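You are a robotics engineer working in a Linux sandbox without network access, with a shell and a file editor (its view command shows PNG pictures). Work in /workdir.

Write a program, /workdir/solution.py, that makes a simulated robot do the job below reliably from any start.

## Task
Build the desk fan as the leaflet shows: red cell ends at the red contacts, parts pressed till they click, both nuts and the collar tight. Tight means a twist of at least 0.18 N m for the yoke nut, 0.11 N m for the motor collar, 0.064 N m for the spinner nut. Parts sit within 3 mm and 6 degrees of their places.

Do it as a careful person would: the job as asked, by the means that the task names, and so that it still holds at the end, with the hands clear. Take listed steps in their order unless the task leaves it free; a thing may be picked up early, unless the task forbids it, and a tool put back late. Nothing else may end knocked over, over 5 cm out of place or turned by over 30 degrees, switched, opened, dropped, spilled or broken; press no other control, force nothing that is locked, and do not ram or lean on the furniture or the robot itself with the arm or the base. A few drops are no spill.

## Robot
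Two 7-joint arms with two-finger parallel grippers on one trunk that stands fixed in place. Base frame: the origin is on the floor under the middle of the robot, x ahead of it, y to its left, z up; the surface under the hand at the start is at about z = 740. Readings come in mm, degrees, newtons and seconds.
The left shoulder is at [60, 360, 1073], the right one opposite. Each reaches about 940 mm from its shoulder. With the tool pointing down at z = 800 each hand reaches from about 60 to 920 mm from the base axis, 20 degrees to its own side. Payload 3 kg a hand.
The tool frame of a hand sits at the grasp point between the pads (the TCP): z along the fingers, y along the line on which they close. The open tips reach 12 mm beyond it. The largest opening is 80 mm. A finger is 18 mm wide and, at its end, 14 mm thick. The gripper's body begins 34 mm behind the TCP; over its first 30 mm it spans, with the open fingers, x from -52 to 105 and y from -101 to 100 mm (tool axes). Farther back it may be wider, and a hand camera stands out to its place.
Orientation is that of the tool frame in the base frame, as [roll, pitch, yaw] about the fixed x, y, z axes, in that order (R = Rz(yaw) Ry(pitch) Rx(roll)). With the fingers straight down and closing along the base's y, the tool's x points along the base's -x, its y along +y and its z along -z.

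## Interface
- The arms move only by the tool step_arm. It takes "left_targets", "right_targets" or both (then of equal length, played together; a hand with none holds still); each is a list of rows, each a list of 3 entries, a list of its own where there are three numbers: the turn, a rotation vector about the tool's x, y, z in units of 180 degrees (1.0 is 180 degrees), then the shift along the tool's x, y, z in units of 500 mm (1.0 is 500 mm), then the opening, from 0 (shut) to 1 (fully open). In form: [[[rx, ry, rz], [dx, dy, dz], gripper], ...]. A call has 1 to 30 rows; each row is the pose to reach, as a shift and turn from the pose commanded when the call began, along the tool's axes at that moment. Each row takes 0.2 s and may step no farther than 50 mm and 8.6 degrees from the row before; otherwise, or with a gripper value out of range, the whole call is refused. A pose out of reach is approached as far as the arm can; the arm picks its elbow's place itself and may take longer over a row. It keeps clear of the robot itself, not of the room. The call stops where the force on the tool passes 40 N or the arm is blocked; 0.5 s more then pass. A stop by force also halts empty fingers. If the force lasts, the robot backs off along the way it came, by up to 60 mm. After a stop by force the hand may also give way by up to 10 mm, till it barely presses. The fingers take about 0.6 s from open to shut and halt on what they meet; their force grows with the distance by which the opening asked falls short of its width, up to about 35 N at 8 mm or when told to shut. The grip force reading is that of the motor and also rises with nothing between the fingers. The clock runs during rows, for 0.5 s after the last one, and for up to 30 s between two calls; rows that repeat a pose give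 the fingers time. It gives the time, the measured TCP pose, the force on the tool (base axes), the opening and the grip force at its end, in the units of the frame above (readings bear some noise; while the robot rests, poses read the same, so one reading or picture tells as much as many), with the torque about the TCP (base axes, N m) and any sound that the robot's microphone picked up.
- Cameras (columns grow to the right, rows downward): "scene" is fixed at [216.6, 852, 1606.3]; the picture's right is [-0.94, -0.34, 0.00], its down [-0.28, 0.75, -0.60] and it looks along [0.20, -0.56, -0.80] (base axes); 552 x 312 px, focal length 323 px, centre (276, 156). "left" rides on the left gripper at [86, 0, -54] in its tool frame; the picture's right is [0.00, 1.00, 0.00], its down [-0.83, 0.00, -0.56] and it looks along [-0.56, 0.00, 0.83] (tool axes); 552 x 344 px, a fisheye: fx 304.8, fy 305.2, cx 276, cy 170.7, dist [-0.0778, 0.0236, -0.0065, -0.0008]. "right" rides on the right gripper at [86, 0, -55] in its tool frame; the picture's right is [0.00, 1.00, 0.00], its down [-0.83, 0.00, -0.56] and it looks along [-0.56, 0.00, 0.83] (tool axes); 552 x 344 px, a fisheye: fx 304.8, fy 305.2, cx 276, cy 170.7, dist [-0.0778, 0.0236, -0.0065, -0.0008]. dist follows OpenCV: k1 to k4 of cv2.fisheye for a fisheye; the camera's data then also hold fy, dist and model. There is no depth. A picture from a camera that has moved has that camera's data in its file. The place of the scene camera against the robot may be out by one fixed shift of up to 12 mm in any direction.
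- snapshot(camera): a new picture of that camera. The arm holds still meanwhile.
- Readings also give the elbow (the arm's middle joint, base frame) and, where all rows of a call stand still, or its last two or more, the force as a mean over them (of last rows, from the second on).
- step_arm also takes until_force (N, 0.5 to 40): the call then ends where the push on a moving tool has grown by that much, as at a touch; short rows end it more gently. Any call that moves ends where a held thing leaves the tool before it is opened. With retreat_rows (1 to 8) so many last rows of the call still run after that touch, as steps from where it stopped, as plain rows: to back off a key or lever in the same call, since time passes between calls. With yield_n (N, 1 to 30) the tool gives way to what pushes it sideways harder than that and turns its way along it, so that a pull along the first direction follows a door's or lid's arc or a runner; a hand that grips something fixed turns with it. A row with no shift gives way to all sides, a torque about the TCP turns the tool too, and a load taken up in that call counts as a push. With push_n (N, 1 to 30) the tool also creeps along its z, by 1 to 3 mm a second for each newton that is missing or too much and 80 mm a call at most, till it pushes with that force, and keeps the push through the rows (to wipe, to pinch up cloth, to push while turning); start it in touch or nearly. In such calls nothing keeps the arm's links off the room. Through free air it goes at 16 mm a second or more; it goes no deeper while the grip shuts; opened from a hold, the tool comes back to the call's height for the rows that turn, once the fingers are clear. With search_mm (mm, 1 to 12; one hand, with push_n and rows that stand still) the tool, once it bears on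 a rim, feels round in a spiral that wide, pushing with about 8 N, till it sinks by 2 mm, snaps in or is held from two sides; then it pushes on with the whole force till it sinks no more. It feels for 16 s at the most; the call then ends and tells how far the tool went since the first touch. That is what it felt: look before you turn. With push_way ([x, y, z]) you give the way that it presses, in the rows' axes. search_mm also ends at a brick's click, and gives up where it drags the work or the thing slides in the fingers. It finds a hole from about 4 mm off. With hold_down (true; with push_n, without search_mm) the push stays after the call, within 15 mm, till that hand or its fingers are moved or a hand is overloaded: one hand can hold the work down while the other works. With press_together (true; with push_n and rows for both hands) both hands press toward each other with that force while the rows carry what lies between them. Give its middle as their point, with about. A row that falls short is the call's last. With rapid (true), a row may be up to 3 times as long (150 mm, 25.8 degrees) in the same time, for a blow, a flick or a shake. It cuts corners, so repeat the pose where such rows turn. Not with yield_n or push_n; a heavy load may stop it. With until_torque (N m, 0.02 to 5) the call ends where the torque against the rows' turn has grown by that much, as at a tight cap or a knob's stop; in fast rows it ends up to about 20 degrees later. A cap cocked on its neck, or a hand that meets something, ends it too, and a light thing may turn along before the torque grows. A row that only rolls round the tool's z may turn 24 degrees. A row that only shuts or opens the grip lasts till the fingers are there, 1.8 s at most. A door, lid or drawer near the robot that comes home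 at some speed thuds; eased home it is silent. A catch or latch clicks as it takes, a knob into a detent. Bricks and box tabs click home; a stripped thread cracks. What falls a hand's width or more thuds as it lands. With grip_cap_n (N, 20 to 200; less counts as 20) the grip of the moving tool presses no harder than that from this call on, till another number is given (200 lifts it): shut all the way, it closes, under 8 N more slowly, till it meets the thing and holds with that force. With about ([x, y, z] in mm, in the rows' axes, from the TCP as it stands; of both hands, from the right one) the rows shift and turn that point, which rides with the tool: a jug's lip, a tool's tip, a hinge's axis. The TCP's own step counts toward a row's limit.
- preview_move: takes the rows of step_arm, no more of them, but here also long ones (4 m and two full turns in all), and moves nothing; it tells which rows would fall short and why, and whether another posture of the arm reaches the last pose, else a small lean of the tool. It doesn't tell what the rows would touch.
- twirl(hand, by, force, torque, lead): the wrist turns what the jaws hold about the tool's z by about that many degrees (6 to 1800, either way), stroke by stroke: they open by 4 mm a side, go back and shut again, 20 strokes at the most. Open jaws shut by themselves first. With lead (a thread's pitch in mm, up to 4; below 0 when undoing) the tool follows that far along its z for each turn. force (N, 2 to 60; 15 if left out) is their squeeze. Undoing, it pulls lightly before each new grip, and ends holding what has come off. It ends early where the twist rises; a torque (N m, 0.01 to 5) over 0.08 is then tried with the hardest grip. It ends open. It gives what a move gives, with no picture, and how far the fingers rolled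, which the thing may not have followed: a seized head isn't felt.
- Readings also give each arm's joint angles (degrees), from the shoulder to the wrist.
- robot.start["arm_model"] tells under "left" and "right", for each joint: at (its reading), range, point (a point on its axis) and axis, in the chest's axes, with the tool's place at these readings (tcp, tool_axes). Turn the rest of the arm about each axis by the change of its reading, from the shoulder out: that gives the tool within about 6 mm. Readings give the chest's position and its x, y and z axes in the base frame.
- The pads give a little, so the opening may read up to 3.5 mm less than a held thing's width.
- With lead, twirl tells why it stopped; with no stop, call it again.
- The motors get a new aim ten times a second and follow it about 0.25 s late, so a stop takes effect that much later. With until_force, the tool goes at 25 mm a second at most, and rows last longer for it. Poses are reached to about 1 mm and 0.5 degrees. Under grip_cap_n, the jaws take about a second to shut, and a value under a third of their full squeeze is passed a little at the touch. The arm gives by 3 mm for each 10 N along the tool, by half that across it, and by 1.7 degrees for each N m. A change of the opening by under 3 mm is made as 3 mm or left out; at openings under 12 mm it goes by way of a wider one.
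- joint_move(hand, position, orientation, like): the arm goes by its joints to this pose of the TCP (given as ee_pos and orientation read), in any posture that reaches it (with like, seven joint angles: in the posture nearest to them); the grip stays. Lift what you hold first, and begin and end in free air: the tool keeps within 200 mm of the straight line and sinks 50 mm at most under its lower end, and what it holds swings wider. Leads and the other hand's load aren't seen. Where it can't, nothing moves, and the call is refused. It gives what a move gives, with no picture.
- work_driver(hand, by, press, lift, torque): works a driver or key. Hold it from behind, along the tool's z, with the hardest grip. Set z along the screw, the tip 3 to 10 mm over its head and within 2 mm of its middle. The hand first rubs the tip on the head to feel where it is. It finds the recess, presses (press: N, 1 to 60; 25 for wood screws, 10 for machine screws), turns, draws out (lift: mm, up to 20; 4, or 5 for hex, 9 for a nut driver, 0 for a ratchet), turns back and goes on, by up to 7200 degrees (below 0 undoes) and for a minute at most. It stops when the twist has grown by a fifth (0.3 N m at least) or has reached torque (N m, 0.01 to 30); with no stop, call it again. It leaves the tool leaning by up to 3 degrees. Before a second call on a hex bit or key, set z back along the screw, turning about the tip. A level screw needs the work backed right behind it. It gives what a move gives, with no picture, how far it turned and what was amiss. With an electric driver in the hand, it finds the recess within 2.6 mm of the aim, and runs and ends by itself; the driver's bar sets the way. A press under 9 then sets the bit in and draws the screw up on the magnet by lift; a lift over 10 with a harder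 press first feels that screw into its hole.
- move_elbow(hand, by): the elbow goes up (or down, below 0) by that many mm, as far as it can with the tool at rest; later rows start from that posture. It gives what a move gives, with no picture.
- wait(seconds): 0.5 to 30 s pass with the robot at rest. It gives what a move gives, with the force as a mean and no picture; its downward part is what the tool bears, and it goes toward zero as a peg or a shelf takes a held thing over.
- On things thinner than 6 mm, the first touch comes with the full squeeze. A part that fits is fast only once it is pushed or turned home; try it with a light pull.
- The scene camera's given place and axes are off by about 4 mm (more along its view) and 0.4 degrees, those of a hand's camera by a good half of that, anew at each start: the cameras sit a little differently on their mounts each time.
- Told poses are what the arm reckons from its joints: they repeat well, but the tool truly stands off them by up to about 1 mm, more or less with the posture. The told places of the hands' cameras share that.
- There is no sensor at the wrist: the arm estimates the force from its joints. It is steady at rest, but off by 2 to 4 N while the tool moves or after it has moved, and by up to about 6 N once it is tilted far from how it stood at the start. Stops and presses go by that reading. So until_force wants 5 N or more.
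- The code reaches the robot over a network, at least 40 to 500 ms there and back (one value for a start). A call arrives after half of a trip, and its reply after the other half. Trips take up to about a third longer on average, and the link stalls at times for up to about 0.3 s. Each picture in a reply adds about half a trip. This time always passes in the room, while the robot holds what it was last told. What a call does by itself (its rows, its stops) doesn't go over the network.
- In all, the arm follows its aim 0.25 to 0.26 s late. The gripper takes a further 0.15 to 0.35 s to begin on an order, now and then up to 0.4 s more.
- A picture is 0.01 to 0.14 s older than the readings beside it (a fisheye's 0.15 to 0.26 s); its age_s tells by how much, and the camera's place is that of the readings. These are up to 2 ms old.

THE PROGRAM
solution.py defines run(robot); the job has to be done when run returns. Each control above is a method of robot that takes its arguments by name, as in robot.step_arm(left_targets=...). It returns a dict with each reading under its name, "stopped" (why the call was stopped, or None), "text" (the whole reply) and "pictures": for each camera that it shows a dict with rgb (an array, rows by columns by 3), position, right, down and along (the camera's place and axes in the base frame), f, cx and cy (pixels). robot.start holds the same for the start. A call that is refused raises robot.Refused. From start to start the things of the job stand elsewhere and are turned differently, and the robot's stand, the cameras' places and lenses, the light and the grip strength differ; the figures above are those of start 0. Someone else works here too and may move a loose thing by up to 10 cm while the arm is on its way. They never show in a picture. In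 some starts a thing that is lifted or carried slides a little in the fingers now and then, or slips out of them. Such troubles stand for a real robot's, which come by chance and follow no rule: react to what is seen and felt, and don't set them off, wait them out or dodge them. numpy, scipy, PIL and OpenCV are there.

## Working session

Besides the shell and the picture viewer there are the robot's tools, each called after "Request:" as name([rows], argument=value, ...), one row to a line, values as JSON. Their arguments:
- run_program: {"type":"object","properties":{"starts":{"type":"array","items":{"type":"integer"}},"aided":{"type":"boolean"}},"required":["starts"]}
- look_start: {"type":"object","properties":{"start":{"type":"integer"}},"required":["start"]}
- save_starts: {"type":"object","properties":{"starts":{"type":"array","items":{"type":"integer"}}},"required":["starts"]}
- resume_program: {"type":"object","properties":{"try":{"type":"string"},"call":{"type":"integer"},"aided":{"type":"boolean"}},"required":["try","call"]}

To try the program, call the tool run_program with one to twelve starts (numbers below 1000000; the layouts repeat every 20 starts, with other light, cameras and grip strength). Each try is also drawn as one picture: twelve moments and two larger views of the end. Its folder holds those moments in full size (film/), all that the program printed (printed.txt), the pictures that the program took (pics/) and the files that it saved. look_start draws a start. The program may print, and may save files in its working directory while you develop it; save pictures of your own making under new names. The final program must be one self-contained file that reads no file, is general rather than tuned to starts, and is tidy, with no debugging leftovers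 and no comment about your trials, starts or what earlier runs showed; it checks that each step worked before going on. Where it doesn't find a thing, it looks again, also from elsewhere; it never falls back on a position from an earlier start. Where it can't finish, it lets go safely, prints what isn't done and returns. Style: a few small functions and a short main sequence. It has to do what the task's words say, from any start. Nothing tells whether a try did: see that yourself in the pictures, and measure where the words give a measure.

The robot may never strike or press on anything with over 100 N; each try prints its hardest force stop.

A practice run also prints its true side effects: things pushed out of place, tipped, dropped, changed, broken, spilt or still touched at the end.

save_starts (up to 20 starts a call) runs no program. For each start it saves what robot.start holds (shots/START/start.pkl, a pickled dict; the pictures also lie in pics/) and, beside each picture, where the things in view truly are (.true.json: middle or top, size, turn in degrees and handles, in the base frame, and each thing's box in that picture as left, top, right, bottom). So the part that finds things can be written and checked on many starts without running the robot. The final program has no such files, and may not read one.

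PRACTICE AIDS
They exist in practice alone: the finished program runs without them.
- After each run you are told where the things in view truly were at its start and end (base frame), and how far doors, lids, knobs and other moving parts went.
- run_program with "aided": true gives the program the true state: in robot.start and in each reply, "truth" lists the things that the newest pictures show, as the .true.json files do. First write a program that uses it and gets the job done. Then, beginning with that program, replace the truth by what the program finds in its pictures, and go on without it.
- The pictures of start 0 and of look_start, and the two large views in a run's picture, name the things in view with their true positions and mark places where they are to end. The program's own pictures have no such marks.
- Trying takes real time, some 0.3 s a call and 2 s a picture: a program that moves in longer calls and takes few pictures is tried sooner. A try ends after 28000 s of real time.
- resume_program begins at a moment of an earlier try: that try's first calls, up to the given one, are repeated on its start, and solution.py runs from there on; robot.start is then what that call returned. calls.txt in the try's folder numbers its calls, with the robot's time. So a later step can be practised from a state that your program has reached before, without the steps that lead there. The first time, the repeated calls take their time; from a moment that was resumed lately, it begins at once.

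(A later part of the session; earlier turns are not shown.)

```bash
cd /workdir; cat src/a_geom.py src/b_kin.py src/c_hand.py
```

```text
from collections import namedtuple
from contextlib import suppress
from functools import cached_property
from itertools import islice

import numpy as np
import cv2
from scipy import ndimage
from scipy.optimize import linear_sum_assignment
from scipy.spatial import cKDTree
from scipy.spatial.transform import Rotation

TABLE = 740.4
HIGH = 1050.0
UP = np.array([0.0, 0.0, 1.0])


class Trouble(Exception):
    """A step did not work as it should."""


def check(condition, trouble):
    if not condition:
        raise Trouble(trouble)


# ---------------------------------------------------------------- poses (4 x 4, mm and degrees)

def shift(x=0.0, y=0.0, z=0.0):
    pose = np.eye(4)
    pose[:3, 3] = x, y, z
    return pose


def turn(x=0.0, y=0.0, z=0.0):
    """The turn about the given rotation vector."""
    pose = np.eye(4)
    pose[:3, :3] = cv2.Rodrigues(np.radians([float(x), float(y), float(z)]))[0]
    return pose


def inv(pose):
    back = np.eye(4)
    back[:3, :3] = pose[:3, :3].T
    back[:3, 3] = -pose[:3, :3].T @ pose[:3, 3]
    return back


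def apply(pose, points):
    return np.asarray(points, float) @ pose[:3, :3].T + pose[:3, 3]


def rotvec(pose):
    return Rotation.from_matrix(pose[:3, :3]).as_rotvec(degrees=True)


def heading(pose):
    return np.degrees(np.arctan2(pose[1, 0], pose[0, 0]))


def lean(pose):
    """How far the z axis of a pose is from upright."""
    return np.degrees(np.arccos(np.clip(pose[2, 2], -1, 1)))


def wrap(angle, period=360.0):
    return (angle + period / 2) % period - period / 2


def raised(pose, by):
    return shift(z=by) @ pose


def at_height(pose, z):
    return raised(pose, z - pose[2, 3])


def apart(a, b):
    return float(np.linalg.norm(a[:3, 3] - b[:3, 3]))


def angle_between(a, b):
    return float(np.linalg.norm(rotvec(inv(a) @ b)))


DOWN = np.diag([-1.0, 1.0, -1.0, 1.0])


def swing_and_twist(tool):
    """Splits a tool pose into its tilt from straight down and its yaw."""
    axis = np.cross(-UP, tool[:3, 2])
    size = np.linalg.norm(axis)
    swing = axis / max(size, 1e-9) * np.degrees(np.arctan2(size, -tool[2, 2]))
    return swing, heading(turn(*-swing) @ tool @ DOWN)


def upright(tool):
    return shift(*tool[:3, 3]) @ turn(z=swing_and_twist(tool)[1]) @ DOWN


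def rolls(tool, angle):
    """Poses that roll a tool about its own axis."""
    count = int(np.ceil(abs(angle) / 23.5))
    return [tool @ turn(z=angle * (k + 1) / count) for k in range(count)]


def between(start, goal, step=45.0):
    """Poses on the straight way to the goal."""
    change = rotvec(inv(start) @ goal)
    count = int(np.ceil(max(apart(start, goal) / step, np.linalg.norm(change) / 8) - 1e-6))
    return [shift(*(goal[:3, 3] - start[:3, 3]) * s) @ start @ turn(*change * s) for s in np.linspace(0, 1, count + 1)[1:]]

# ---------------------------------------------------------------- the arms

class Chain:
    """The joints of one arm, to know beforehand what it can reach."""

    def __init__(self, model, chest):
        self.at, self.range = np.array(model["at"]), np.array(model["range"])
        self.points = np.array(model["point"]) + chest
        self.axes = np.array(model["axis"]) / np.linalg.norm(model["axis"], axis=1, keepdims=True)
        self.cross = np.array([np.cross(np.eye(3), axis) for axis in self.axes])
        self.tool = shift(*(np.array(model["tcp"]) + chest))
        self.tool[:3, :3] = Rotation.from_matrix(np.array(model["tool_axes"]).T).as_matrix()
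        self.shoulder = self.points[0]
        self.sense = np.sign(self.axes[0, 2])

    def forward(self, joints):
        """The tool's pose, and a point on each joint's axis with that axis."""
        angles = np.radians(joints - self.at)[:, None, None]
        turns = np.eye(3) + np.sin(angles) * self.cross + (1 - np.cos(angles)) * self.cross @ self.cross
        pose, points, axes = np.eye(4), np.empty((7, 3)), np.empty((7, 3))
        for k, (rotation, point) in enumerate(zip(turns, self.points)):
            points[k], axes[k] = pose[:3, :3] @ point + pose[:3, 3], pose[:3, :3] @ self.axes[k]
            pose[:3, :3] = pose[:3, :3] @ rotation
            pose[:3, 3] = points[k] - pose[:3, :3] @ point
        return pose @ self.tool, points, axes

    def solve(self, goal, joints, rounds=25):
        """The posture near the given one that reaches the goal well inside the joints' limits, or None."""
        for _ in range(rounds):
            pose, points, axes = self.forward(joints)
            miss = np.r_[(goal[:3, 3] - pose[:3, 3]) / 300, cv2.Rodrigues(goal[:3, :3] @ pose[:3, :3].T)[0].ravel()]
            if np.abs(miss).max() < 3e-3:
                return joints
            jacobian = np.vstack([np.cross(axes, pose[:3, 3] - points).T / 300, axes.T])
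            change = jacobian.T @ np.linalg.solve(jacobian @ jacobian.T + 1e-3 * np.eye(6), miss)
            joints = joints + np.degrees(change) * min(1, 0.5 / np.abs(change).max())
            joints = np.clip(joints, self.range[:, 0] + 2, self.range[:, 1] - 2)
        return None

    def track(self, poses, joints):
        for pose in poses:
            joints = None if joints is None else self.solve(pose, joints, 8)
        return joints

    def bearing(self, pose):
        offset = pose[:2, 3] - self.shoulder[:2]
        return np.degrees(np.arctan2(offset[1], offset[0]))

    def arc(self, start, goal, long_way):
        """Tool poses that lead round the shoulder to the goal, the wrist rolling the short or the long way."""
        def polar(pose):
            local = turn(z=-self.bearing(pose)) @ shift(*-self.shoulder) @ pose
            swing, yaw = swing_and_twist(local)
            return np.r_[self.bearing(pose), local[:3, 3], swing, yaw]

        def pose_at(p):
            return shift(*self.shoulder) @ turn(z=p[0]) @ shift(*p[1:4]) @ turn(*p[4:7]) @ turn(z=p[7]) @ DOWN

        first, change = polar(start), polar(goal) - polar(start)
        change[7] = wrap(change[7]) - long_way * np.copysign(360.0, wrap(change[7]))
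        samples = [pose_at(first + s * change) for s in np.linspace(0, 1, 9)]
        count = int(8 * max(max(apart(a, b) / 46, angle_between(a, b) / 8.2) for a, b in zip(samples, samples[1:]))) + 1
        return [pose_at(first + change * (k + 1) / count) for k in range(count)]

    def route(self, joints, start, goal, height):
        """Poses that lead up to a height, round to the goal and down, if the arm can follow them."""
        first, last = at_height(start, height), at_height(goal, height)
        for rise, over in ((first, last), (upright(first), upright(last))):
            for long_way in (False, True):
                across = between(first, rise) + self.arc(rise, over, long_way) + between(over, last)
                legs = between(start, first), across, between(last, goal)
                if self.track(sum(legs, []), joints) is not None:
                    return legs
        return None

    def posture(self, goal):
        """The elbow-up posture for a tool pose, or None."""
        bearing = self.bearing(goal)
        roll = wrap(self.sense * (bearing - swing_and_twist(goal)[1]) - self.range[6].mean()) + self.range[6].mean()
        far = np.clip((np.linalg.norm(goal[:2, 3] - self.shoulder[:2]) - 400) / 400, -0.5, 1)
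        return self.solve(goal, np.array([self.sense * bearing, 10 + 45 * far, 0, 145 - 85 * far, 0, 30 + 40 * far, roll]))

    def slack(self, joints):
        """How many degrees a posture keeps from the nearest limit, a stretched elbow being one."""
        if joints is None:
            return -1.0
        return min((joints - self.range[:, 0]).min(), (self.range[:, 1] - joints).min(), (joints[3] - 40) / 2)

    def strain(self, tool):
        """How awkward a tool pose is: the wrist rolled far or nearly straight, or the elbow swung aside."""
        joints = self.posture(tool)
        if joints is None:
            return np.inf
        return abs(joints[6] - self.range[6].mean()) / 10 + 2 * max(0, 18 - joints[5]) + abs(joints[2]) / 3



GIVE = 0.38


class Hand:
    """One arm with its gripper and camera. All goals are tool poses in the base frame."""

    def __init__(self, robot, side):
        self.robot, self.side = robot, side
        self.chain = Chain(robot.start["arm_model"][side], np.array(robot.start["chest position"]))
        self.mount_error, self.clicks = np.eye(4), 0
        self.held = self.hold = self.held_width = self.way_back = None
        self.read(robot.start)
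        self.aim = self.pose
        self.opening = 80.0 if self.width > 78 else 0.0

    def listen(self, reply):
        self.clicks += (reply.get("heard") or "").count("snap")
        return reply

    def read(self, reply):
        value = lambda name: np.array(reply[f"{self.side}_{name}"], float)
        self.pose = shift(*value("ee_pos"))
        self.pose[:3, :3] = Rotation.from_euler("xyz", value("orientation"), degrees=True).as_matrix()
        self.joints, self.width = value("joint angles"), float(value("gripper_width"))
        self.force, self.torque = value("ft_force"), value("torque")
        return self.listen(reply)

    def is_at(self, goal):
        return apart(self.pose, goal) < 4 and angle_between(self.pose, goal) < 2.5

    def check_hold(self):
        if self.held and self.opening == 0 and self.width < 0.6 * self.held_width:
            part, self.held = self.held, None
            part.pose = part.rested(self.pose @ self.hold)
            raise Trouble(f"the {part.name} slipped out of the fingers")

    def play(self, poses, opening=None, **options):
        """Runs through the poses, one a row, and tells whether it came to their end."""
        openings = np.broadcast_to(self.opening if opening is None else np.clip(opening, 0, 80), len(poses))
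        for first in range(0, len(poses), 30):
            batch = list(zip(poses, openings))[first:first + 30]
            rows = [[(rotvec(step) / 180).tolist(), (step[:3, 3] / 500).tolist(), float(width) / 80]
                    for pose, width in batch for step in [inv(self.aim) @ pose]]
            stopped = self.read(self.robot.step_arm(**{f"{self.side}_targets": rows}, **options))["stopped"]
            last, self.opening = batch[-1]
            self.aim = self.pose if stopped or "search_mm" in options else shift(*last[:3, 3]) @ turn(*rotvec(last))
            if "push_n" in options and not stopped:
                self.aim = at_height(self.aim, self.pose[2, 3] - GIVE * max(self.force[2], 0))
            self.check_hold()
            if stopped:
                return False
        return True

    def go(self, goal, rest=0, **options):
        return self.play((between(self.aim, goal) or [goal]) + [goal] * rest, **options)

    def rise(self, by, **options):
        return self.go(raised(self.aim, by), **options)

    def grip(self, opening):
        self.play([self.aim], opening)

    def push(self, force, rows=5, **options):
        """Pushes straight down for a while."""
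        self.play([self.aim] * rows, push_n=force, push_way=(-self.aim[2, :3]).tolist(), **options)

    def eased(self):
        """The aim at which the hand stays where it is without pushing."""
        return at_height(self.aim, self.pose[2, 3])

    def lower(self, goal, force=9):
        """Goes to the goal or as far as a touch lets it. A touch that is only felt once doesn't count."""
        for _ in range(4):
            before = self.pose
            if self.go(goal, until_force=force):
                return True
            if apart(before, self.pose) < 0.8:
                break
        return False

    def approach(self, goal):
        """Comes down on the goal gently, and on the last bit makes up for what the arm lags behind its aim."""
        return self.lower(raised(goal, 7)) and self.lower(goal @ inv(self.pose) @ self.aim)

    def swing(self, goal):
        """Goes by the joints, high over the table, into the elbow-up posture above the goal."""
        over = at_height(goal, max(HIGH, goal[2, 3]))
        joints = self.chain.posture(over)
        check(joints is not None, "a pose is out of reach")
        self.aim = self.pose
        self.rise(max(0, HIGH - self.aim[2, 3]))
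        angles = Rotation.from_matrix(over[:3, :3]).as_euler("xyz", degrees=True)
        reply = self.read(self.robot.joint_move(hand=self.side, position=over[:3, 3].tolist(), orientation=angles.tolist(), like=joints.tolist()))
        self.aim = self.pose if reply["stopped"] else over
        self.check_hold()

    def load(self):
        return [(self.held.shape, self.pose @ self.hold)] if self.held else []

    def look(self):
        picture = self.listen(self.robot.snapshot(camera=self.side))["pictures"][self.side]
        return View(dict(picture, tool=self.pose, width=self.width), self.mount_error, self.load())
```

```bash
cd /workdir; cat src/d_see.py src/e_parts.py
```

```text
# ---------------------------------------------------------------- pictures and shapes

MAT, TEAL, GREEN, BLUE, RED, YELLOW, ORANGE, CREAM, GREY, BLACK = (1 << k for k in range(10))
STEEL, NOT_MAT = CREAM | GREY | BLACK, 2 * BLACK - 1 - MAT


def name_paints(rgb):
    """The paint of each pixel, judged against the green mat."""
    red, green, blue = np.moveaxis(rgb + 1, -1, 0)
    greenish = (green > 1.25 * red) & (green > blue)
    mat = np.median(rgb[greenish], axis=0) + 1 if greenish.sum() > 2000 else np.array([50.0, 85.0, 78.0])
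    greener, bluer = (green - red) / (mat[1] - mat[0]), (blue - green + mat[1] - mat[2]) / (mat[1] - mat[0])
    like = ((np.abs(greener - 1) < 0.4) & (np.abs(bluer) < 0.3)).astype(np.float32)
    greener *= (cv2.blur(like, (91, 91)) + 0.05) / (cv2.blur(like * greener, (91, 91)) + 0.05)
    warmth, hue = 1 - blue / red, (green - blue) / np.maximum(red - blue, 1)
    rules = {BLUE: (bluer > 0.5) & (blue > 1.3 * red), GREEN: (greener > 0.9) & (bluer < -0.55), TEAL: greener > 1.33, MAT: greener > 0.42,
             RED: (red > 1.25 * green) & (hue < 0.27), ORANGE: (warmth > 0.3) & (hue < 0.54), YELLOW: (warmth > 0.3) | (warmth > 0.15) & (hue > 0.9),
             CREAM: green > 1.55 * mat[1], BLACK: green < 0.65 * mat[1]}
    return np.select(list(rules.values()), list(rules), GREY)


class View:
    """A picture of a hand's fisheye camera. load: the shape and pose of what the hand holds, if anything."""

    def __init__(self, picture, mount_error, load=()):
        self.rgb = picture["rgb"].astype(np.float32)
        self.smooth = cv2.GaussianBlur(self.rgb, (0, 0), 0.7)
        self.told = shift(*picture["position"])
        self.told[:3, :3] = Rotation.from_matrix(np.array([picture[k] for k in ("right", "down", "along")]).T).as_matrix()
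        self.pose = self.told @ mount_error
        self.focal, self.centre = np.array([picture["f"], picture["fy"]]), np.array([picture["cx"], picture["cy"]]) - 0.5
        self.dist = picture["dist"]
        self.tool, self.width, self.load = picture["tool"], picture["width"], load

    @property
    def eye(self):
        return self.pose[:3, 3]

    def project(self, points):
        local = (points - self.eye) @ self.pose[:3, :3]
        off_axis = np.hypot(local[..., 0], local[..., 1]) + 1e-9
        angle = np.minimum(np.arctan2(off_axis, local[..., 2]), 1.3)
        bent = angle * np.polyval([*self.dist[::-1], 1], angle ** 2)
        return self.centre + self.focal * local[..., :2] * (bent / off_axis)[..., None]

    def sees(self, points, margin=4):
        """Which points lie in the picture and not behind the fingers."""
        u, v = np.moveaxis(self.project(points), -1, 0)
        inside = (np.abs(u - 275.5) < 276 - margin) & (np.abs(v - 171.5) < 172 - margin) & (np.hypot(u - 276, v - 171) < 305)
        local, eye = apply(inv(self.tool), points), apply(inv(self.tool), self.eye)
        for solid in fingers(self.width) if np.any(inside & (v > 200)) else ():
            inside &= ~solid.hides(local, eye)
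        return inside

    @cached_property
    def paint_map(self):
        return name_paints(self.smooth)

    def paints(self, points, offsets=None):
        """The paints seen at points; with offsets, for each of these small shifts along the table."""
        pixels = self.project(points)
        if offsets is not None:
            pixels = pixels + np.tensordot(offsets, [self.project(points + step) - pixels for step in np.eye(3)[:2]], 1)
        u, v = np.moveaxis(np.rint(pixels).astype(int), -1, 0)
        return self.paint_map[v.clip(0, 343), u.clip(0, 551)]

    def colours(self, pixels):
        flat = pixels.reshape(-1, 2).astype(np.float32)
        grid = np.pad(flat, ((0, -len(flat) % 1000), (0, 0))).reshape(-1, 1000, 2)
        found = cv2.remap(self.smooth, grid, None, cv2.INTER_LINEAR, borderMode=cv2.BORDER_REPLICATE)
        return found.reshape(-1, 3)[:len(flat)].reshape(*pixels.shape[:-1], 3)


def spaced(low, high, step):
    return np.linspace(low, high, int(np.ceil((high - low) / step)) + 1)


def slab(start, way, low, high):
    """Where along rays a coordinate enters and leaves an interval."""
    way = np.where(np.abs(way) < 1e-9, 1e-9, way)
    a, b = (low - start) / way, (high - start) / way
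    return np.minimum(a, b), np.maximum(a, b)


class Round:
    """A cylinder or tube along z. Its edges to look for: t(op), b(ottom), s(ides), i(nner top)."""

    def __init__(self, radius, bottom, top, edges="tbs", bore=0.0, at=(0.0, 0.0)):
        self.radius, self.bottom, self.top, self.edges, self.bore = radius, bottom, top, edges, bore
        self.at = np.array([*at, 0.0])

    def outline(self, eye):
        lines = []
        for mark, radius, z in (("t", self.radius, self.top), ("b", self.radius, self.bottom), ("i", self.bore, self.top)):
            if mark in self.edges:
                a = np.linspace(0, 2 * np.pi, int(np.clip(radius * 4, 12, 140)), endpoint=False)
                ring = np.c_[np.cos(a), np.sin(a), 0 * a]
                lines.append((self.at + radius * ring + z * UP, np.cross(UP, ring)))
        if "s" in self.edges:
            x, y, _ = eye - self.at
            z = np.linspace(self.bottom, self.top, int((self.top - self.bottom) / 1.5) + 3)[1:-1, None]
            for side in (-1, 1) if np.hypot(x, y) > self.radius else ():
                a = np.arctan2(y, x) + side * np.arccos(self.radius / np.hypot(x, y))
                lines.append((self.at + self.radius * np.array([np.cos(a), np.sin(a), 0]) + z * UP, UP + 0 * z))
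        return lines

    def hides(self, points, eye):
        start, way = points - self.at, eye - points

        def within(radius):
            a, b = (way[..., :2] ** 2).sum(-1) + 1e-9, (start[..., :2] * way[..., :2]).sum(-1)
            half = np.sqrt(np.maximum(b * b - a * ((start[..., :2] ** 2).sum(-1) - radius ** 2), 0))
            return (-b - half) / a, (-b + half) / a

        (enter, leave), (near, far) = slab(start[..., 2], way[..., 2], self.bottom + 0.1, self.top - 0.1), within(self.radius - 0.1)
        enter, leave = np.maximum(np.maximum(enter, near), 0), np.minimum(np.minimum(leave, far), 1)
        near, far = within(self.bore + 0.1 if self.bore else 0)
        return (enter < leave) & ~((near <= enter) & (leave <= far))

    def distance(self, points):
        out = np.linalg.norm((points - self.at)[:, :2], axis=1)
        radial = np.maximum(out - self.radius, self.bore - out if self.bore else -np.inf)
        return np.maximum(radial, np.maximum(self.bottom - points[:, 2], points[:, 2] - self.top))

    def surface(self, step):
        rings = [(r, z) for r in spaced(self.bore, self.radius, step) for z in spaced(self.bottom, self.top, step)
                 if r in (self.bore, self.radius) or z in (self.bottom, self.top)]
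        return self.at + [(r * np.cos(a), r * np.sin(a), z) for r, z in rings for a in spaced(0, 2 * np.pi, step / max(r, 1.5 * step))]


class Block:
    """A box. Its edges to look for: those along x, y and z; with t, those of the top alone."""

    def __init__(self, x, y, z, edges="xyz"):
        self.low, self.high = np.sort([x, y, z]).T.astype(float)
        self.edges = edges

    def outline(self, eye):
        lines = []
        for axis in (k for k in range(3) if "xyz"[k] in self.edges):
            count = int(np.clip((self.high - self.low)[axis] / 1.5, 1, 30)) + 2
            for corner in range(4):
                points = np.tile(np.where(np.roll([0, corner & 1, corner >> 1], axis), self.high, self.low), (count - 2, 1))
                points[:, axis] = np.linspace(self.low[axis], self.high[axis], count)[1:-1]
                if "t" not in self.edges or axis == 2 or points[0, 2] == self.high[2]:
                    lines.append((points, np.eye(3)[axis] + 0 * points))
        return lines

    def hides(self, points, eye):
        enter, leave = slab(points, eye - points, self.low + 0.1, self.high - 0.1)
        return np.maximum(enter.max(-1), 0) < np.minimum(leave.min(-1), 1)

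    def distance(self, points):
        return np.maximum(self.low - points, points - self.high).max(1)

    def surface(self, step):
        grid = np.stack(np.meshgrid(*(spaced(a, b, step) for a, b in zip(self.low, self.high))), -1).reshape(-1, 3)
        return grid[self.distance(grid) > -1e-6]


def fingers(width):
    """What the fingers hide from the camera, in the tool frame."""
    inner = width / 2
    return [Block(x, side * np.array(y), z) for side in (-1, 1) for x, y, z in (
        ((-10, 10), (inner - 0.5, inner + 16), (-12, 13)), ((-12, 12), (inner + 3, inner + 30), (-40, -9)))]


def finger_edges(width):
    """The clear edges on the camera's side of the fingers, in the tool frame."""
    lines = ((8.1, -3.5), (8.1, 7.0)), ((12.95, -3.5), (12.95, 7.0)), ((9.3, 8.65), (11.8, 8.65))
    points, tangents = [], []
    for side in (-1, 1):
        for line in lines:
            a, b = (np.array([10.85, side * (width / 2 + y), z]) for y, z in line)
            points.append(np.linspace(a, b, 16))
            tangents.append(np.tile((b - a) / np.linalg.norm(b - a), (16, 1)))
    return np.vstack(points), np.vstack(tangents)


def shown(view, points, items):
    """Which points a view shows in spite of some shapes, given with their poses."""
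    seen = view.sees(points)
    for shape, pose in [*items, *view.load]:
        local, eye = apply(inv(pose), points), apply(inv(pose), view.eye)
        for solid in shape:
            seen &= ~solid.hides(local, eye)
    return seen


def visible_edges(shape, pose, view, others=()):
    """Points on a shape's edges that the view shows, and their directions, in the shape's frame."""
    eye = apply(inv(pose), view.eye)
    points, tangents = (np.vstack(column) for column in zip(*[line for solid in shape for line in solid.outline(eye)]))
    seen = shown(view, apply(pose, points), [(shape, pose), *others])
    return points[seen], tangents[seen]


def painted(paint, *solids):
    """Gives solids their paint, and some points at which to look for it."""
    for solid in solids:
        points = solid.surface(np.ptp(solid.surface(8), axis=0).max() / 13)
        solid.paint, solid.marks = paint, points[np.random.default_rng(0).permutation(len(points))[:150]]
    return list(solids)


def paint_share(items, views, others=(), offsets=None):
    """How far the solids in view show their paints."""
    solids = [(solid, pose) for shape, pose in items for solid in shape]
    points = np.vstack([apply(pose, solid.marks) for solid, pose in solids])
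    owner = np.repeat(np.arange(len(solids)), [len(solid.marks) for solid, _ in solids])
    wanted, right, count = np.array([solid.paint for solid, _ in solids])[owner], 0, 0
    for view in views:
        seen = np.flatnonzero(shown(view, points, [*items, *others]))
        seen = seen[::1 + len(seen) // 400]
        owns = np.eye(len(solids), dtype=np.float32)[owner[seen]]
        count += owns.sum(0)
        right += (view.paints(points[seen], offsets) & wanted[seen] > 0) @ owns
    return np.sum(right / (count + 3), axis=-1) / (np.sum(count / (count + 3)) + 1e-9)


def across(view, points, tangents):
    """The pixels of edge points, and the unit steps along and across their edges."""
    pixels = view.project(points)
    along = view.project(points + 0.1 * tangents) - pixels
    along /= np.linalg.norm(along, axis=-1, keepdims=True) + 1e-9
    return pixels, along, along[..., ::-1] * [1, -1]


def find_edges(view, points, tangents, reach):
    """For each edge point, how many pixels aside the picture has an edge, and how clear that one is."""
    pixels, along, normal = across(view, points, tangents)
    steps = np.arange(-reach - 1.5, reach + 1.6, 0.5)
    profile = sum(view.colours((pixels + k * along)[:, None] + steps[:, None] * normal[:, None]) for k in (-1, 0, 1)) / 3
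    slope = np.linalg.norm(profile[:, 4:] - profile[:, :-4], axis=2) / 2
    peaks = np.where((slope[:, 1:-1] >= slope[:, :-2]) & (slope[:, 1:-1] > slope[:, 2:]), slope[:, 1:-1], 0)
    best = np.argmax(np.sqrt(peaks) * np.exp(-0.5 * (steps[3:-3] / reach) ** 2), axis=1)
    left, top, right = (slope[np.arange(len(best)), best + k] for k in range(3))
    offset = steps[best + 3] + 0.25 * (left - right) / np.minimum(left - 2 * top + right, -1e-6)
    clear = np.clip((peaks.max(1) > 0) * (top - 1.5) / 8, 0, 1)
    return np.clip(offset, -reach - 1, reach + 1), clear, normal


def edge_equations(view, pose, points, tangents, reach, pivot):
    """A row for each edge point: its pixels' change with the pivot's six motions and the camera's six,
    then the change that the picture asks for, then its weight."""
    points = apply(pose, points)
    offset, clear, normal = find_edges(view, points, tangents @ pose[:3, :3].T, reach)
    pull = np.stack([((view.project(points + e) - view.project(points - e)) * normal).sum(1) for e in np.eye(3) / 2], 1)
    moved, seen_from = (np.c_[pull @ frame[:3, :3], np.radians(np.cross(points - frame[:3, 3], pull)) @ frame[:3, :3]]
                        for frame in (pivot, view.pose))
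    return np.c_[moved, -seen_from, offset, clear]


def fit(items, views, freedom, others=(), pivot=None, reaches=(6, 4, 3, 2, 2), mount_freedom=0.0):
    """Moves shapes, given with their poses, as one body onto the edges in the views.

    freedom: how far it may be off along and about the pivot's axes. With mount_freedom, the camera's place
    on the hand is found as well. Returns the motion and the share of the edges that are there."""
    pivot = shift(*items[0][1][:3, 3]) if pivot is None else pivot
    spread = np.maximum(np.r_[freedom, np.broadcast_to(mount_freedom, 6)], 1e-3)
    motion, total, share = np.eye(4), np.zeros(12), 0.5
    edges = [(view, pose, *visible_edges(shape, pose, view, [*items[:k], *items[k + 1:], *others]))
             for view in views for k, (shape, pose) in enumerate(items)]
    for reach in reaches:
        table = [edge_equations(view, motion @ pose, points, tangents, reach, motion @ pivot)
                 for view, pose, points, tangents in edges if len(points)]
        for view in views if np.any(mount_freedom) else ():
            table.append(edge_equations(view, view.tool, *finger_edges(view.width), reach, pivot) * (np.arange(14) >= 6))
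        if not table:
            break
        table = np.vstack(table)
        rows, offsets, weights, step = table[:, :12], table[:, 12], table[:, 13], np.zeros(12)
        for scale in (reach, reach / 2, reach / 4, reach / 4):
            trust = weights / (1 + ((offsets - rows @ step) / scale) ** 2) ** 2
            step = np.linalg.solve(rows.T @ (rows * trust[:, None]) + np.diag(spread ** -2.0),
                                   rows.T @ (trust * offsets) - total / spread ** 2)
        total += step
        share = (2 + np.sum((np.abs(offsets - rows @ step) < 1.0) * np.minimum(1, 3 * weights))) / (4 + len(weights))
        motion = motion @ pivot @ shift(*step[:3]) @ turn(*step[3:6]) @ inv(pivot)
        for view in views if np.any(mount_freedom) else ():
            view.pose = view.pose @ shift(*step[6:9]) @ turn(*step[9:])
    return motion, share


# ---------------------------------------------------------------- the parts (mm, z = 0 where they stand)

ANY_YAW, ALONG_Y, ALONG_X = tuple(range(0, 360, 15)), (0, 180), (90, 270)
SIDES, TILTS = (-1, 1), (0, 15, -15, 30, -30, 45)


Thread = namedtuple("Thread", "twist length turns push")


class Part:
    """A part, and what the leaflet says about it.

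    onto, seat: the part that takes it, and its pose in that part's frame. entry: how far above its seat it
    begins to engage. grips: point, width and tool yaws. spins: the turns about z that make no difference.
    clicks: it is pressed home. short: the fingers leave it so far above its seat, and their tips press it.
    lying: its tilt when it lies on its side, and the height and width of the grip then.
    beds: the heights of a rod's axis."""

    def __init__(self, name, shape, onto=None, seat=np.eye(4), entry=0.0, grips=(), spins=ANY_YAW,
                 clicks=False, short=0.0, thread=None, lying=None, beds=(), grain=3.5):
        self.name, self.shape, self.onto, self.seat, self.entry = name, shape, onto, seat, entry
        self.grips, self.spins, self.clicks, self.short, self.thread = grips, spins, clicks, short, thread
        self.lying, self.beds = lying, beds
        self.cloud = np.vstack([solid.surface(grain) for solid in shape])
        self.pose, self.riders, self.fast = None, [], False

    @property
    def item(self):
        return self.shape, self.pose

    @property
    def home(self):
        return self.onto.pose @ self.seat

    def items(self, pose):
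        """Its shape at a pose, with the shapes of all that is mounted on it."""
        return [(self.shape, pose)] + [(rider.shape, pose @ inv(self.pose) @ rider.pose) for rider in self.riders]

    def move_to(self, pose):
        for rider in self.riders:
            rider.pose = pose @ inv(self.pose) @ rider.pose
        self.pose = pose

    def lies(self, pose):
        return self.lying is not None and lean(pose) > 45

    def rests(self):
        """The ways in which it may rest on the table, in small steps of yaw."""
        if self.beds:
            return [shift(z=TABLE + bed) @ turn(z=yaw) @ turn(x=-90) for bed in self.beds for yaw in ANY_YAW]
        step = 6 if self.cloud[:, 0].max() > 60 else 15
        rests = [turn(z=yaw) for yaw in range(0, 360 // len(self.spins), step)][:1 if self.spins == ANY_YAW else None]
        if self.lying:
            rests += [turn(z=yaw) @ turn(x=s * self.lying[0]) for yaw in ANY_YAW for s in SIDES[len(self.spins) > 1:]]
        return [self.rested(rest) for rest in rests]

    def rested(self, pose):
        """The same pose, but just touching the table."""
        return raised(pose, TABLE - apply(pose, self.cloud)[:, 2].min())


def make_parts():
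    """The foot, then the other parts in the leaflet's order."""
    def contacts(y):
        return (Block((29 * s, 41.1 * s), (y - 0.7, y + 0.7), (4.2, 18.7)) for s in SIDES)

    foot = Part("foot", painted(CREAM, Round(68.1, 3.9, 10.8, "tb", 62.4), Round(65, 10.8, 13.8, "i", 62.4), Round(64, 0, 4.2, ""))
                + painted(STEEL, Round(8.85, 4.2, 37), Round(3.9, 37, 58, "s"), *contacts(-30.3))
                + painted(RED | ORANGE, *contacts(38.2)), spins=(0,))
    board = Part("board", painted(GREY | CREAM, Block((13.1, 24.9), (-5.9, 5.9), (1.6, 11.7)), Round(2.4, 11.7, 26.5, "ts", at=(19, 0)))
                 + painted(GREY | BLACK, Block((-24.9, -13.1), (-5.9, 5.9), (1.6, 11.7)), Round(1.2, 11.7, 27.2, "s", at=(-19, 0)))
                 + painted(BLUE, Block((-27, 27), (-7.9, 7.9), (0, 1.6))),
                 foot, shift(0, -44.1, 9.2), 6, [((0, 0, 18.5), 50, ALONG_X)], (0,), clicks=True, lying=(101, 13, 53.6))
    cells = [Part("cell", painted(GREEN, Round(9.2, -32.4, 21.5)) + painted(RED, Round(9.2, 21.5, 32.4)),
                  foot, shift(35 * s, 4, 13.4) @ turn(x=-90), 7, [((0, -13, 0), 65, ALONG_Y)], (0,), clicks=True, short=6, beds=(13.5, 9.2)) for s in SIDES]
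    weight = Part("weight", painted(STEEL, Round(18.4, 0, 19.8, "tbsi", 9.7)), foot, shift(z=4.6), 53, [((0, 0, 24), 36.8, ANY_YAW)])
    cover = Part("cover", painted(CREAM, Round(68.2, 0, 15.3, "tb"), Block((-13.3, 13.3), (-13.3, 13.3), (15.3, 28.4)))
                 + painted(STEEL | MAT, Round(9.8, 15.3, 28.41, "t"))
                 + painted(BLACK | GREY | MAT, *(Round(4.1, 14, 15.51, "t", at=(19.1 * s, -44.3)) for s in SIDES)),
                 foot, shift(z=11.9), 32, [((0, 0, 30), 26.6, ALONG_X + ALONG_Y)], (0,), clicks=True)
    button = Part("button", painted(TEAL, Round(6.5, 0, 8.2, "ts")), board, shift(-19, 0, 21.7), 8, [((0, 0, 14), 13, ANY_YAW)], clicks=True)
    knob = Part("knob", painted(YELLOW, Round(10.4, 0, 12.5, "ts")), board, shift(19, 0, 21.3), 8, [((0, 0, 15), 21, ANY_YAW)], clicks=True)
    yoke = Part("yoke", painted(TEAL, *(solid for s in SIDES for solid in (
        Block((-21.2, 21.2), (14.2 * s, 21.2 * s), (0, 11.2)), Block((14.2 * s, 21.2 * s), (-14.2, 14.2), (0, 11.2), "y"),
        Block((21.2 * s, 78 * s), (-12.2, 12.2), (0, 11.2), "x"), Block((78 * s, 86 * s), (-12.1, 12.1), (0, 73.5)),
        *(Block((78 * s, 86 * s), (5.45 * t, 12.1 * t), (73.5, 96.5)) for t in SIDES)))),
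        cover, shift(z=17), 14, [((82 * s, 0, 68), 24.2, ALONG_Y) for s in SIDES], (0, 180))
    nut = Part("yoke nut", painted(STEEL, Round(19.7, 0, 17.8, "tb")), foot, shift(z=41.6), 17,
               [((0, 0, 22), 40, ANY_YAW)], thread=Thread(0.18, 7.6, 6.2, 14))
    drum = Part("drum", painted(CREAM | GREY, Round(70.1, 14.8, 69, "tbi", 67.7), Round(20.6, 0, 21.5, "ti", 16.65), Round(62, 0, 10, ""),
                                *(Block((70.1 * s, 86.3 * s), (-5.2, 5.2), (38.8, 49.2)) for s in SIDES)),
                yoke, shift(z=36), 24, [((0, 69 * s, 62), 2.5, ALONG_Y) for s in SIDES], (0, 180))
    caps = [Part("cap", painted(STEEL, Block((-15.4, 15.4), (-7.2, 7.2), (0, 14)), Block((-14.9, 14.9), (-6.7, 6.7), (14, 22.3))),
                 yoke, shift(82 * s, 0, 85.5) @ turn(z=90), 14, [((0, 0, 18), 31, ALONG_X)], (0, 180), clicks=True, lying=(90, 16, 31)) for s in SIDES]
    motor = Part("motor", painted(STEEL, Round(16, 0, 28), Round(16.01, 9.3, 21.3, "tb"), Round(2.4, 34, 65, "s"))
                 + painted(YELLOW | ORANGE, Round(7, 28, 34, "ts")), drum, shift(z=3.5), 19, [((0, 0, 34), 32, ANY_YAW)], clicks=True, lying=(90, 18, 32))
    collar = Part("collar", painted(STEEL, Round(25.1, 0, 21, "tbi", 9.2)), drum, shift(z=14), 9,
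                  [((0, 0, 26.5), 51, ANY_YAW)], thread=Thread(0.11, 4.6, 3.1, 11))
    rotor = Part("rotor", painted(TEAL, Round(16.65, 0, 24, "ti", 3.1)) + painted(TEAL | MAT, Round(60, 2, 15, "", 16.65)),
                 motor, shift(z=34), 31, [((0, 0, 29), 33.3, ANY_YAW)])
    spinner = Part("spinner nut", painted(ORANGE, Round(11.3, 0, 12, "ts")), motor, shift(z=58), 8,
                   [((0, 0, 16.5), 23, ANY_YAW)], thread=Thread(0.064, 5.5, 6.2, 8))
    guard = Part("guard", painted(CREAM, Round(70.1, 4, 7.4, "t", 63.8), Round(66, 0, 8.7, "i", 63.8), Round(20.95, 8, 20.7, "ti", 13.6))
                 + painted(STEEL | MAT, Round(63.8, 0, 7.4, "")), drum, shift(z=65), 6, [((0, 0, 27), 41.6, ANY_YAW)], clicks=True)
    badge = Part("badge", painted(YELLOW, Round(12.7, 0, 9.5, "ts"), Round(11, 9.5, 12, "t")),
                 guard, shift(z=17), 6, [((0, 0, 17.5), 25, ANY_YAW)], clicks=True, short=2.5)
    return [foot, board, *cells, weight, cover, button, knob, yoke, nut, drum, *caps, motor, collar, rotor, spinner, guard, badge]


def make_fixtures():
    """The leaflet's stand and the cells' tray."""
    return [Part("leaflet", painted(STEEL, Block((0, 1), (-210, 210), (0, 297)), Block((1, 110), (-208, 208), (70, 250), "")), grain=12),
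            Part("tray", painted(STEEL, Block((-42, 42), (-24, 24), (0, 9), "")))]


CAMERA, GAZE = np.array([86.0, 0.0, -54.5]), np.array([-0.563, 0.0, 0.827])
HAND_BODY = [Block((-20, 20), (-102, 102), (-100, -34.5), ""), Block((-46, 46), (-46, 46), (-170, -100), ""),
             Block((-55, -27), (-20, 20), (-100, -43.5), ""), Block((20, 100), (-20, 20), (-102, -66), ""),
             Block((72, 99), (-20, 20), (-66, -47), ""), Block((72, 109), (-20, 20), (-85, -56), "")]


def finger_shape(opening):
    inner = opening / 2
    return [Block((-x, x), (s * inner, s * (inner + y)), z, "") for s in SIDES for x, y, z in (
        (9, 14.5, (2, 12)), (10, 19, (-10, 2)), (11, 27, (-35, -10)))]


WIDE_HAND = HAND_BODY + [Block((-9, 9), (-60, 60), (-35, 12), "")]
```

```bash
cd /workdir; cat src/ea_find.py src/f_bench.py
```

```text
# ---------------------------------------------------------------- finding things

class Plan:
    """The table from above, in squares of 2 mm, as some views agree on it."""

    def __init__(self, views):
        self.views, self.area = views, True
        self.grid = np.stack(np.meshgrid(np.arange(130, 960, 2.0), np.arange(-490, 840, 2.0), TABLE + 6), -1)[:, :, 0]
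        points = self.grid.reshape(-1, 3)
        self.paints, self.weights = np.zeros((2, len(views), len(points)), np.float32)
        for view, paints, weights in zip(views, self.paints, self.weights):
            slant = np.linalg.norm(points[:, :2] - view.eye[:2], axis=1) / (view.eye[2] - TABLE)
            near = np.flatnonzero(slant < 1.3)
            near = near[view.sees(points[near])]
            paints[near], weights[near] = view.paints(points[near]), np.exp(-(slant[near] / 0.6) ** 2)
        self.paints, self.weights = self.paints.astype(np.int16), self.weights / (self.weights.sum(0) + 1e-9)

    def bound(self, leaflet):
        """Leaves out what is beyond the mat or behind the leaflet."""
        labels, _ = ndimage.label(ndimage.binary_opening(self.share(MAT) > 0.6, iterations=3))
        mat = cv2.findNonZero(np.uint8(labels == 1 + np.bincount(labels.ravel())[1:].argmax()))
        x, y, _ = np.moveaxis(apply(turn(z=-heading(leaflet)), self.grid - leaflet[:3, 3]), -1, 0)
        mat = cv2.fillConvexPoly(np.zeros(x.shape, np.uint8), cv2.convexHull(mat), 1)
        return ndimage.binary_erosion(mat, iterations=4) & ((x < -6) | (np.abs(y) > 220))

    def share(self, paint):
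        return (self.weights * (self.paints & paint > 0)).sum(0).reshape(self.grid.shape[:2])

    def patches(self, paint):
        """The points of each patch of a paint, without the faint rim that tall things cast."""
        paint, level = (paint | STEEL, 0.65) if paint & STEEL else (paint, 0.3)
        share = self.share(paint)
        labels, _ = ndimage.label(ndimage.binary_closing((share > level) & self.area, iterations=2))
        for k, box in enumerate(ndimage.find_objects(labels)):
            inside = np.where(labels[box] == k + 1, share[box], 0)
            if np.count_nonzero(inside) >= 6 and ndimage.binary_erosion(inside, np.ones((2, 2))).any():
                yield self.grid[box][inside > 0.7 * inside.max()]

    def best_views(self, point, radius, count=3):
        """The views that show a round place best."""
        ring = point + Round(radius, 0, 0).surface(radius / 2)
        merit = [view.sees(ring).mean() ** 3 / np.linalg.norm(view.eye - point) ** 2 for view in self.views]
        return [self.views[k] for k in np.argsort(merit)[::-1][:count] if merit[k] > 0.3 * max(merit)]


def span(points):
    """The middle and the diameter of the circle round some points, seen from above."""
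    middle, radius = cv2.minEnclosingCircle(cv2.convexHull(points[:, :2].astype(np.float32)))
    return np.array(middle), 2 * radius


def judge(items, views, turns):
    """Fits shapes onto each view from a rough start. Returns how like them the thing is, and their motion."""
    scores, motions = [], []
    for view in views:
        motion, edges = fit(items, [view], (6, 6, 0, 0, 0, 6 * turns), reaches=(8, 5, 3, 2))
        scores.append(edges * paint_share([(shape, motion @ pose) for shape, pose in items], [view]))
        motions.append(motion)
    return np.mean(scores), motions[np.argmax(scores)]


def likeliest(part, poses, views, reach):
    """Slides a part round each of the poses. Returns the few at which it shows its paints best."""
    offsets = np.stack(np.meshgrid(*[spaced(-reach, reach, max(1.5, reach / 10))] * 2), -1)
    shares = [cv2.GaussianBlur(paint_share(part.items(pose), views, offsets=offsets), (3, 3), 0.6) for pose in poses if views]
    order = np.argsort([-share.max() for share in shares])[:8]
    return [shift(*offsets.reshape(-1, 2)[shares[k].argmax()]) @ poses[k] for k in order if shares[k].max() > 0.15]


def recognise(part, plan, last_seen):
    """How like the part each fitting patch is, and each place where it was last seen, with its pose there."""
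    for pose in last_seen:
        middle, size = span(apply(pose, part.cloud))
        views = plan.best_views(np.r_[middle, TABLE], size / 2 + 5)
        if views:
            score, motion = judge(part.items(pose), views, len(part.rests()) > 1)
            yield score, motion @ pose
    first = part.shape[0].paint
    for paint, key in ((first, np.vstack([solid.marks for solid in part.shape[:2] if solid.paint == first])), (NOT_MAT, part.cloud)):
        rests = [(rest, *span(apply(rest, key))) for rest in part.rests()]
        for middle, size in map(span, plan.patches(paint)):
            starts = [shift(*(middle - at)) @ rest for rest, at, expected in rests if 0.7 * expected - 5 < size < 1.3 * expected + 8]
            views = plan.best_views(np.r_[middle, TABLE], size / 2 + 5)
            starts = likeliest(part, starts, views[:2], 42 if part.cloud[:, 2].max() > 66 else 6)
            tried = [(*judge(part.items(start), views[:1], len(rests) > 1), start) for start in starts]
            if tried:
                _, motion, start = max(tried, key=lambda entry: entry[0])
                score, last = judge(part.items(motion @ start), views, len(rests) > 1)
                yield score, last @ motion @ start


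def identify(parts, plan):
    """Shares out the patches among parts. Returns the pose of each part that is found."""
    places, entries = [], {}
    for part in {part.name: part for part in parts}.values():
        last_seen = [twin.pose for twin in parts if twin.name == part.name and twin.pose is not None]
        for score, pose in recognise(part, plan, last_seen):
            middle = span(apply(pose, part.cloud))[0]
            if not any(np.linalg.norm(middle - place) < 22 for place in places):
                places.append(middle)
            key = part.name, np.linalg.norm(middle - np.array(places), axis=1).argmin()
            entries[key] = max(entries.get(key, (0, None)), (score, pose), key=lambda entry: entry[0])
    scores = np.array([[entries.get((part.name, k), [0])[0] for k in range(len(places))] for part in parts])
    return {parts[n]: entries[parts[n].name, k][1] for n, k in zip(*linear_sum_assignment(scores, maximize=True)) if scores[n, k] > 0.22}


def find_leaflet(plan):
    """The leaflet's pose, by the straight edge on which it stands."""
    bare, best = plan.share(MAT).astype(np.float32), (-np.inf, None)
    for yaw in np.arange(-30, 31, 1.5):
        x, y, _ = np.moveaxis(apply(turn(z=-yaw), np.stack(np.meshgrid(*[np.arange(-240, 241, 2)] * 2, 0), -1)[:, :, 0]), -1, 0)
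        inside, before = (x > 0) & (x < 16) & (np.abs(y) < 210), (x > -16) & (x < 16) & (np.abs(y) < 226)
        match = cv2.filter2D(1 - 2 * bare, -1, np.float32(2.0 * inside - before), borderType=cv2.BORDER_CONSTANT)
        match[:, plan.grid[0, :, 0] < 450] = match[:, plan.grid[0, :, 0] > 930] = 0
        best = max(best, (match.max(), shift(*plan.grid.reshape(-1, 3)[match.argmax(), :2], TABLE) @ turn(z=yaw)), key=lambda entry: entry[0])
    return best[1] @ turn(y=30)


# ---------------------------------------------------------------- what is where, and what the hands can do

Move = namedtuple("Move", "cost hand pick width place result home")


class Bench:
    """The table as far as it is known."""

    def __init__(self, robot):
        self.left, self.right = self.hands = Hand(robot, "left"), Hand(robot, "right")
        self.parts = make_parts()
        self.foot = self.parts[0]
        self.leaflet, self.tray = self.fixtures = make_fixtures()
        self.spots, self.parked = None, set()
        self.surveys = self.setbacks = 0

    def things(self, but=()):
        held = [hand.held for hand in self.hands]
        return [part for part in self.parts + self.fixtures if part.pose is not None and part not in (*but, *held)]

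    def cloud(self, but=()):
        return np.vstack([np.zeros((1, 3))] + [apply(part.pose, part.cloud) for part in self.things(but)])

    def travel(self, hand, goal, opening=None):
        """Takes a hand to the goal, no higher than needed. The other one gets out of the way first."""
        self.park(self.right if hand is self.left else self.left)
        self.parked.discard(hand)
        self.lead(hand, goal, opening)

    def park(self, hand):
        if hand not in self.parked:
            self.lead(hand, shift(*hand.chain.shoulder[:2], 1100) @ turn(z=55 if hand is self.left else -55) @ shift(400) @ DOWN)
            self.parked.add(hand)

    def lead(self, hand, goal, opening=None):
        """Leads a hand along a free route; by its joints where there is none or the arm falls short."""
        if apart(hand.aim, hand.pose) > 2.5:
            hand.aim = hand.pose
        legs = self.free_route(hand, goal) if hand.held or abs(hand.joints[2]) < 50 else None
        if legs:
            check(hand.play(sum(legs, []) + [goal] * 2, opening), "the arm was stopped on its way")
        if not legs or not hand.is_at(goal):
            hand.swing(goal)
            check(hand.play(between(hand.aim, goal) + [goal] * 2, opening) and hand.is_at(goal), "the arm did not get there")

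    def free_route(self, hand, goal):
        cloud, floor = self.cloud(), max(hand.aim[2, 3], goal[2, 3])
        if apart(hand.aim, goal) > 80:
            hanging = max((tool[2, 3] - apply(tool @ hand.hold, hand.held.cloud)[:, 2].min()
                           for tool in (hand.aim, goal) if hand.held), default=0)
            floor = max(floor, TABLE + 60 + max(15, hanging))
        for height in np.arange(floor, 1200, 30):
            legs = hand.chain.route(hand.joints, hand.aim, goal, height)
            if legs and all(room(WIDE_HAND, tool, cloud) > 18 and (not hand.held or room(hand.held.shape, tool @ hand.hold, cloud) > 18)
                            for tool in legs[1]):
                return legs
        return None

    # ---- planning

    def can_stand(self, hand, tool, opening, cloud):
        """Whether a hand can come down to a tool pose without touching anything."""
        if table_room(tool, HAND_BODY) < 2.5 or table_room(tool, WIDE_HAND) < 1.0:
            return False
        joints = hand.chain.posture(tool)
        if hand.chain.slack(joints) < 5 or hand.chain.slack(hand.chain.solve(raised(tool, 70), joints)) < 3:
            return False
        return arm_room(hand.chain, joints, cloud) > 10 and comes_down(tool, opening, cloud)

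    def moves(self, hand, part, pose, goals, home=False):
        """The ways for a hand to take a part from a pose to one of the goals (cost, pose), the handiest first."""
        others = self.cloud([part])
        around = np.vstack([others, apply(pose, part.cloud)])
        picks = list(grips(part, pose, (0,) if home and part.thread else TILTS))
        chance = np.random.default_rng(self.setbacks).uniform(0, 15 * self.setbacks, len(picks))
        costs = np.add.outer(chance + [cost + hand.chain.strain(tool) for cost, tool, _ in picks], [cost for cost, _ in goals])
        can_pick, failed = {}, set()
        for k, n in zip(*np.unravel_index(np.argsort(costs, axis=None, kind="stable"), costs.shape)):
            (_, pick, width), goal = picks[k], goals[n][1]
            if k not in can_pick:
                can_pick[k] = self.can_stand(hand, pick, width + 2 * GAP, around)
            if can_pick[k]:
                place = goal @ inv(pose) @ pick
                place = place if home else raised(place, np.clip(1.2 - table_room(place, WIDE_HAND), 0, 3))
                key = (np.round(place, 2) + 0.0).tobytes()
                if key not in failed and self.can_stand(hand, place, width + 4, others) and can_carry(hand.chain, pick, place):
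                    yield Move(costs[k, n] + hand.chain.strain(place), hand, pick, width, place, goal, home)
                failed.add(key)

    def free_spots(self, part, near, count=8):
        """Bare places on the table that the left hand reaches well."""
        grid = self.spots
        out = np.linalg.norm(grid - self.left.chain.shoulder[:2], axis=1)
        cloud, radius = self.cloud([part]), np.linalg.norm(part.cloud[:, :2], axis=1).max()
        gap = cKDTree(cloud[:, :2]).query(grid)[0] - radius
        cost = np.linalg.norm(grid - near[:2, 3], axis=1) / 3 + np.abs(out - 560) / 2 - 2 * np.minimum(gap, 70)
        spots = []
        for k in np.argsort(cost):
            if gap[k] > 22 and 400 < out[k] < 740 and all(np.linalg.norm(grid[k] - spot) > 65 for spot in spots):
                spots.append(grid[k])
        return spots[:count]

    def plan(self, part, pose, detours):
        """The first of the moves that bring a part home, with so many stops on the table."""
        lies = part.lies(pose)
        if not detours:
            homes = [(0, raised(part.home, part.short) @ turn(z=spin)) for spin in part.spins]
            return None if lies else next(iter(handiest(self.moves(self.left, part, pose, homes, home=True))), None)
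        attitude = turn(z=-heading(pose)) @ shift(*-pose[:3, 3]) @ pose
        rests = [(0, attitude)]
        if lies and detours == 1:
            rests = [(20 * rest, turn(x=np.sign(attitude[2, 1]) * rest)) for rest in (6, 12, 18, 24)]
        rests = [(cost, part.rested(rest)) for cost, rest in rests]
        goals = [(cost + 15 * rank + abs(yaw) / 10, shift(*spot) @ turn(z=heading(pose) + yaw) @ rest)
                 for rank, spot in enumerate(self.free_spots(part, pose)) for yaw in range(-180, 180, 30) for cost, rest in rests]
        for hand in (self.left, self.right):
            for move in handiest(self.moves(hand, part, pose, goals)):
                after = move.result if len(rests) == 1 else shift(*move.result[:2, 3], TABLE) @ turn(z=heading(move.result))
                if self.plan(part, after, detours - 1):
                    return move._replace(result=after)
        return None


GAP = 5.0


def handiest(moves):
    return sorted(islice(moves, 14), key=lambda move: move.cost)


def can_carry(chain, pick, place):
    return chain.route(chain.posture(pick), pick, place, max(pick[2, 3], place[2, 3]) + 90) is not None


def grips(part, pose, tilts):
    """Cost, tool pose and width of each way to grip a part."""
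    choices = [((0, 0, part.lying[1]), part.lying[2], ALONG_X)] if part.lies(pose) else part.grips
    for tilt in tilts:
        for point, width, yaws in choices:
            for yaw in yaws:
                tool = shift(*apply(pose, point)) @ turn(z=heading(pose) + yaw) @ turn(y=tilt) @ DOWN
                corner = 12 * np.cos(np.radians(tilt)) + 9 * abs(np.sin(np.radians(tilt)))
                yield 3 * abs(tilt), raised(tool, max(corner - 12, TABLE + 1.5 + corner - tool[2, 3])), width


def room(shape, pose, cloud):
    """How far a shape keeps from a cloud of points."""
    local = apply(inv(pose), cloud[(np.abs(cloud - pose[:3, 3]).max(1) < 180) & (cloud[:, 2] > pose[2, 3] - 80)])
    return min(solid.distance(local).min(initial=100.0) for solid in shape)


def comes_down(tool, opening, cloud):
    """Whether a hand on its way straight down to a pose misses all points of a cloud."""
    body = cloud[(np.abs(cloud[:, :2] - tool[:2, 3]).max(1) < 190) & (cloud[:, 2] > TABLE + table_room(tool, HAND_BODY) - 3)]
    tips = cloud[(np.abs(cloud[:, :2] - tool[:2, 3]).max(1) < 45 + opening / 2) & (cloud[:, 2] > tool[2, 3] - 18)]
    for points, boxes, margin in ((tips, finger_shape(opening), 0.6), (body, HAND_BODY, 2.0)):
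        for box in boxes:
            enter, leave = slab(apply(inv(tool), points), -tool[2, :3], box.low - margin, box.high + margin)
            if np.any(np.maximum(enter.max(1), 0) < leave.min(1)):
                return False
    return True


def table_room(tool, boxes):
    return tool[2, 3] - TABLE + (np.array([(box.low, box.high) for box in boxes]) * tool[2, :3]).min(1).sum(1).min()


def arm_room(chain, joints, cloud):
    """How far the wrist and the forearm keep from the table, the other arm and a cloud of points."""
    tool, points, _ = chain.forward(joints)
    spine = np.vstack([np.linspace(points[3], points[5], 7), apply(tool, (0, 0, -195))])
    other_arm = np.linalg.norm(spine[:, :2] - chain.shoulder[:2] * [1, -1], axis=1).min() - 160
    return min(spine[:, 2].min() - TABLE, other_arm, cKDTree(spine).query(cloud[::8])[0].min(initial=200.0)) - 70
```

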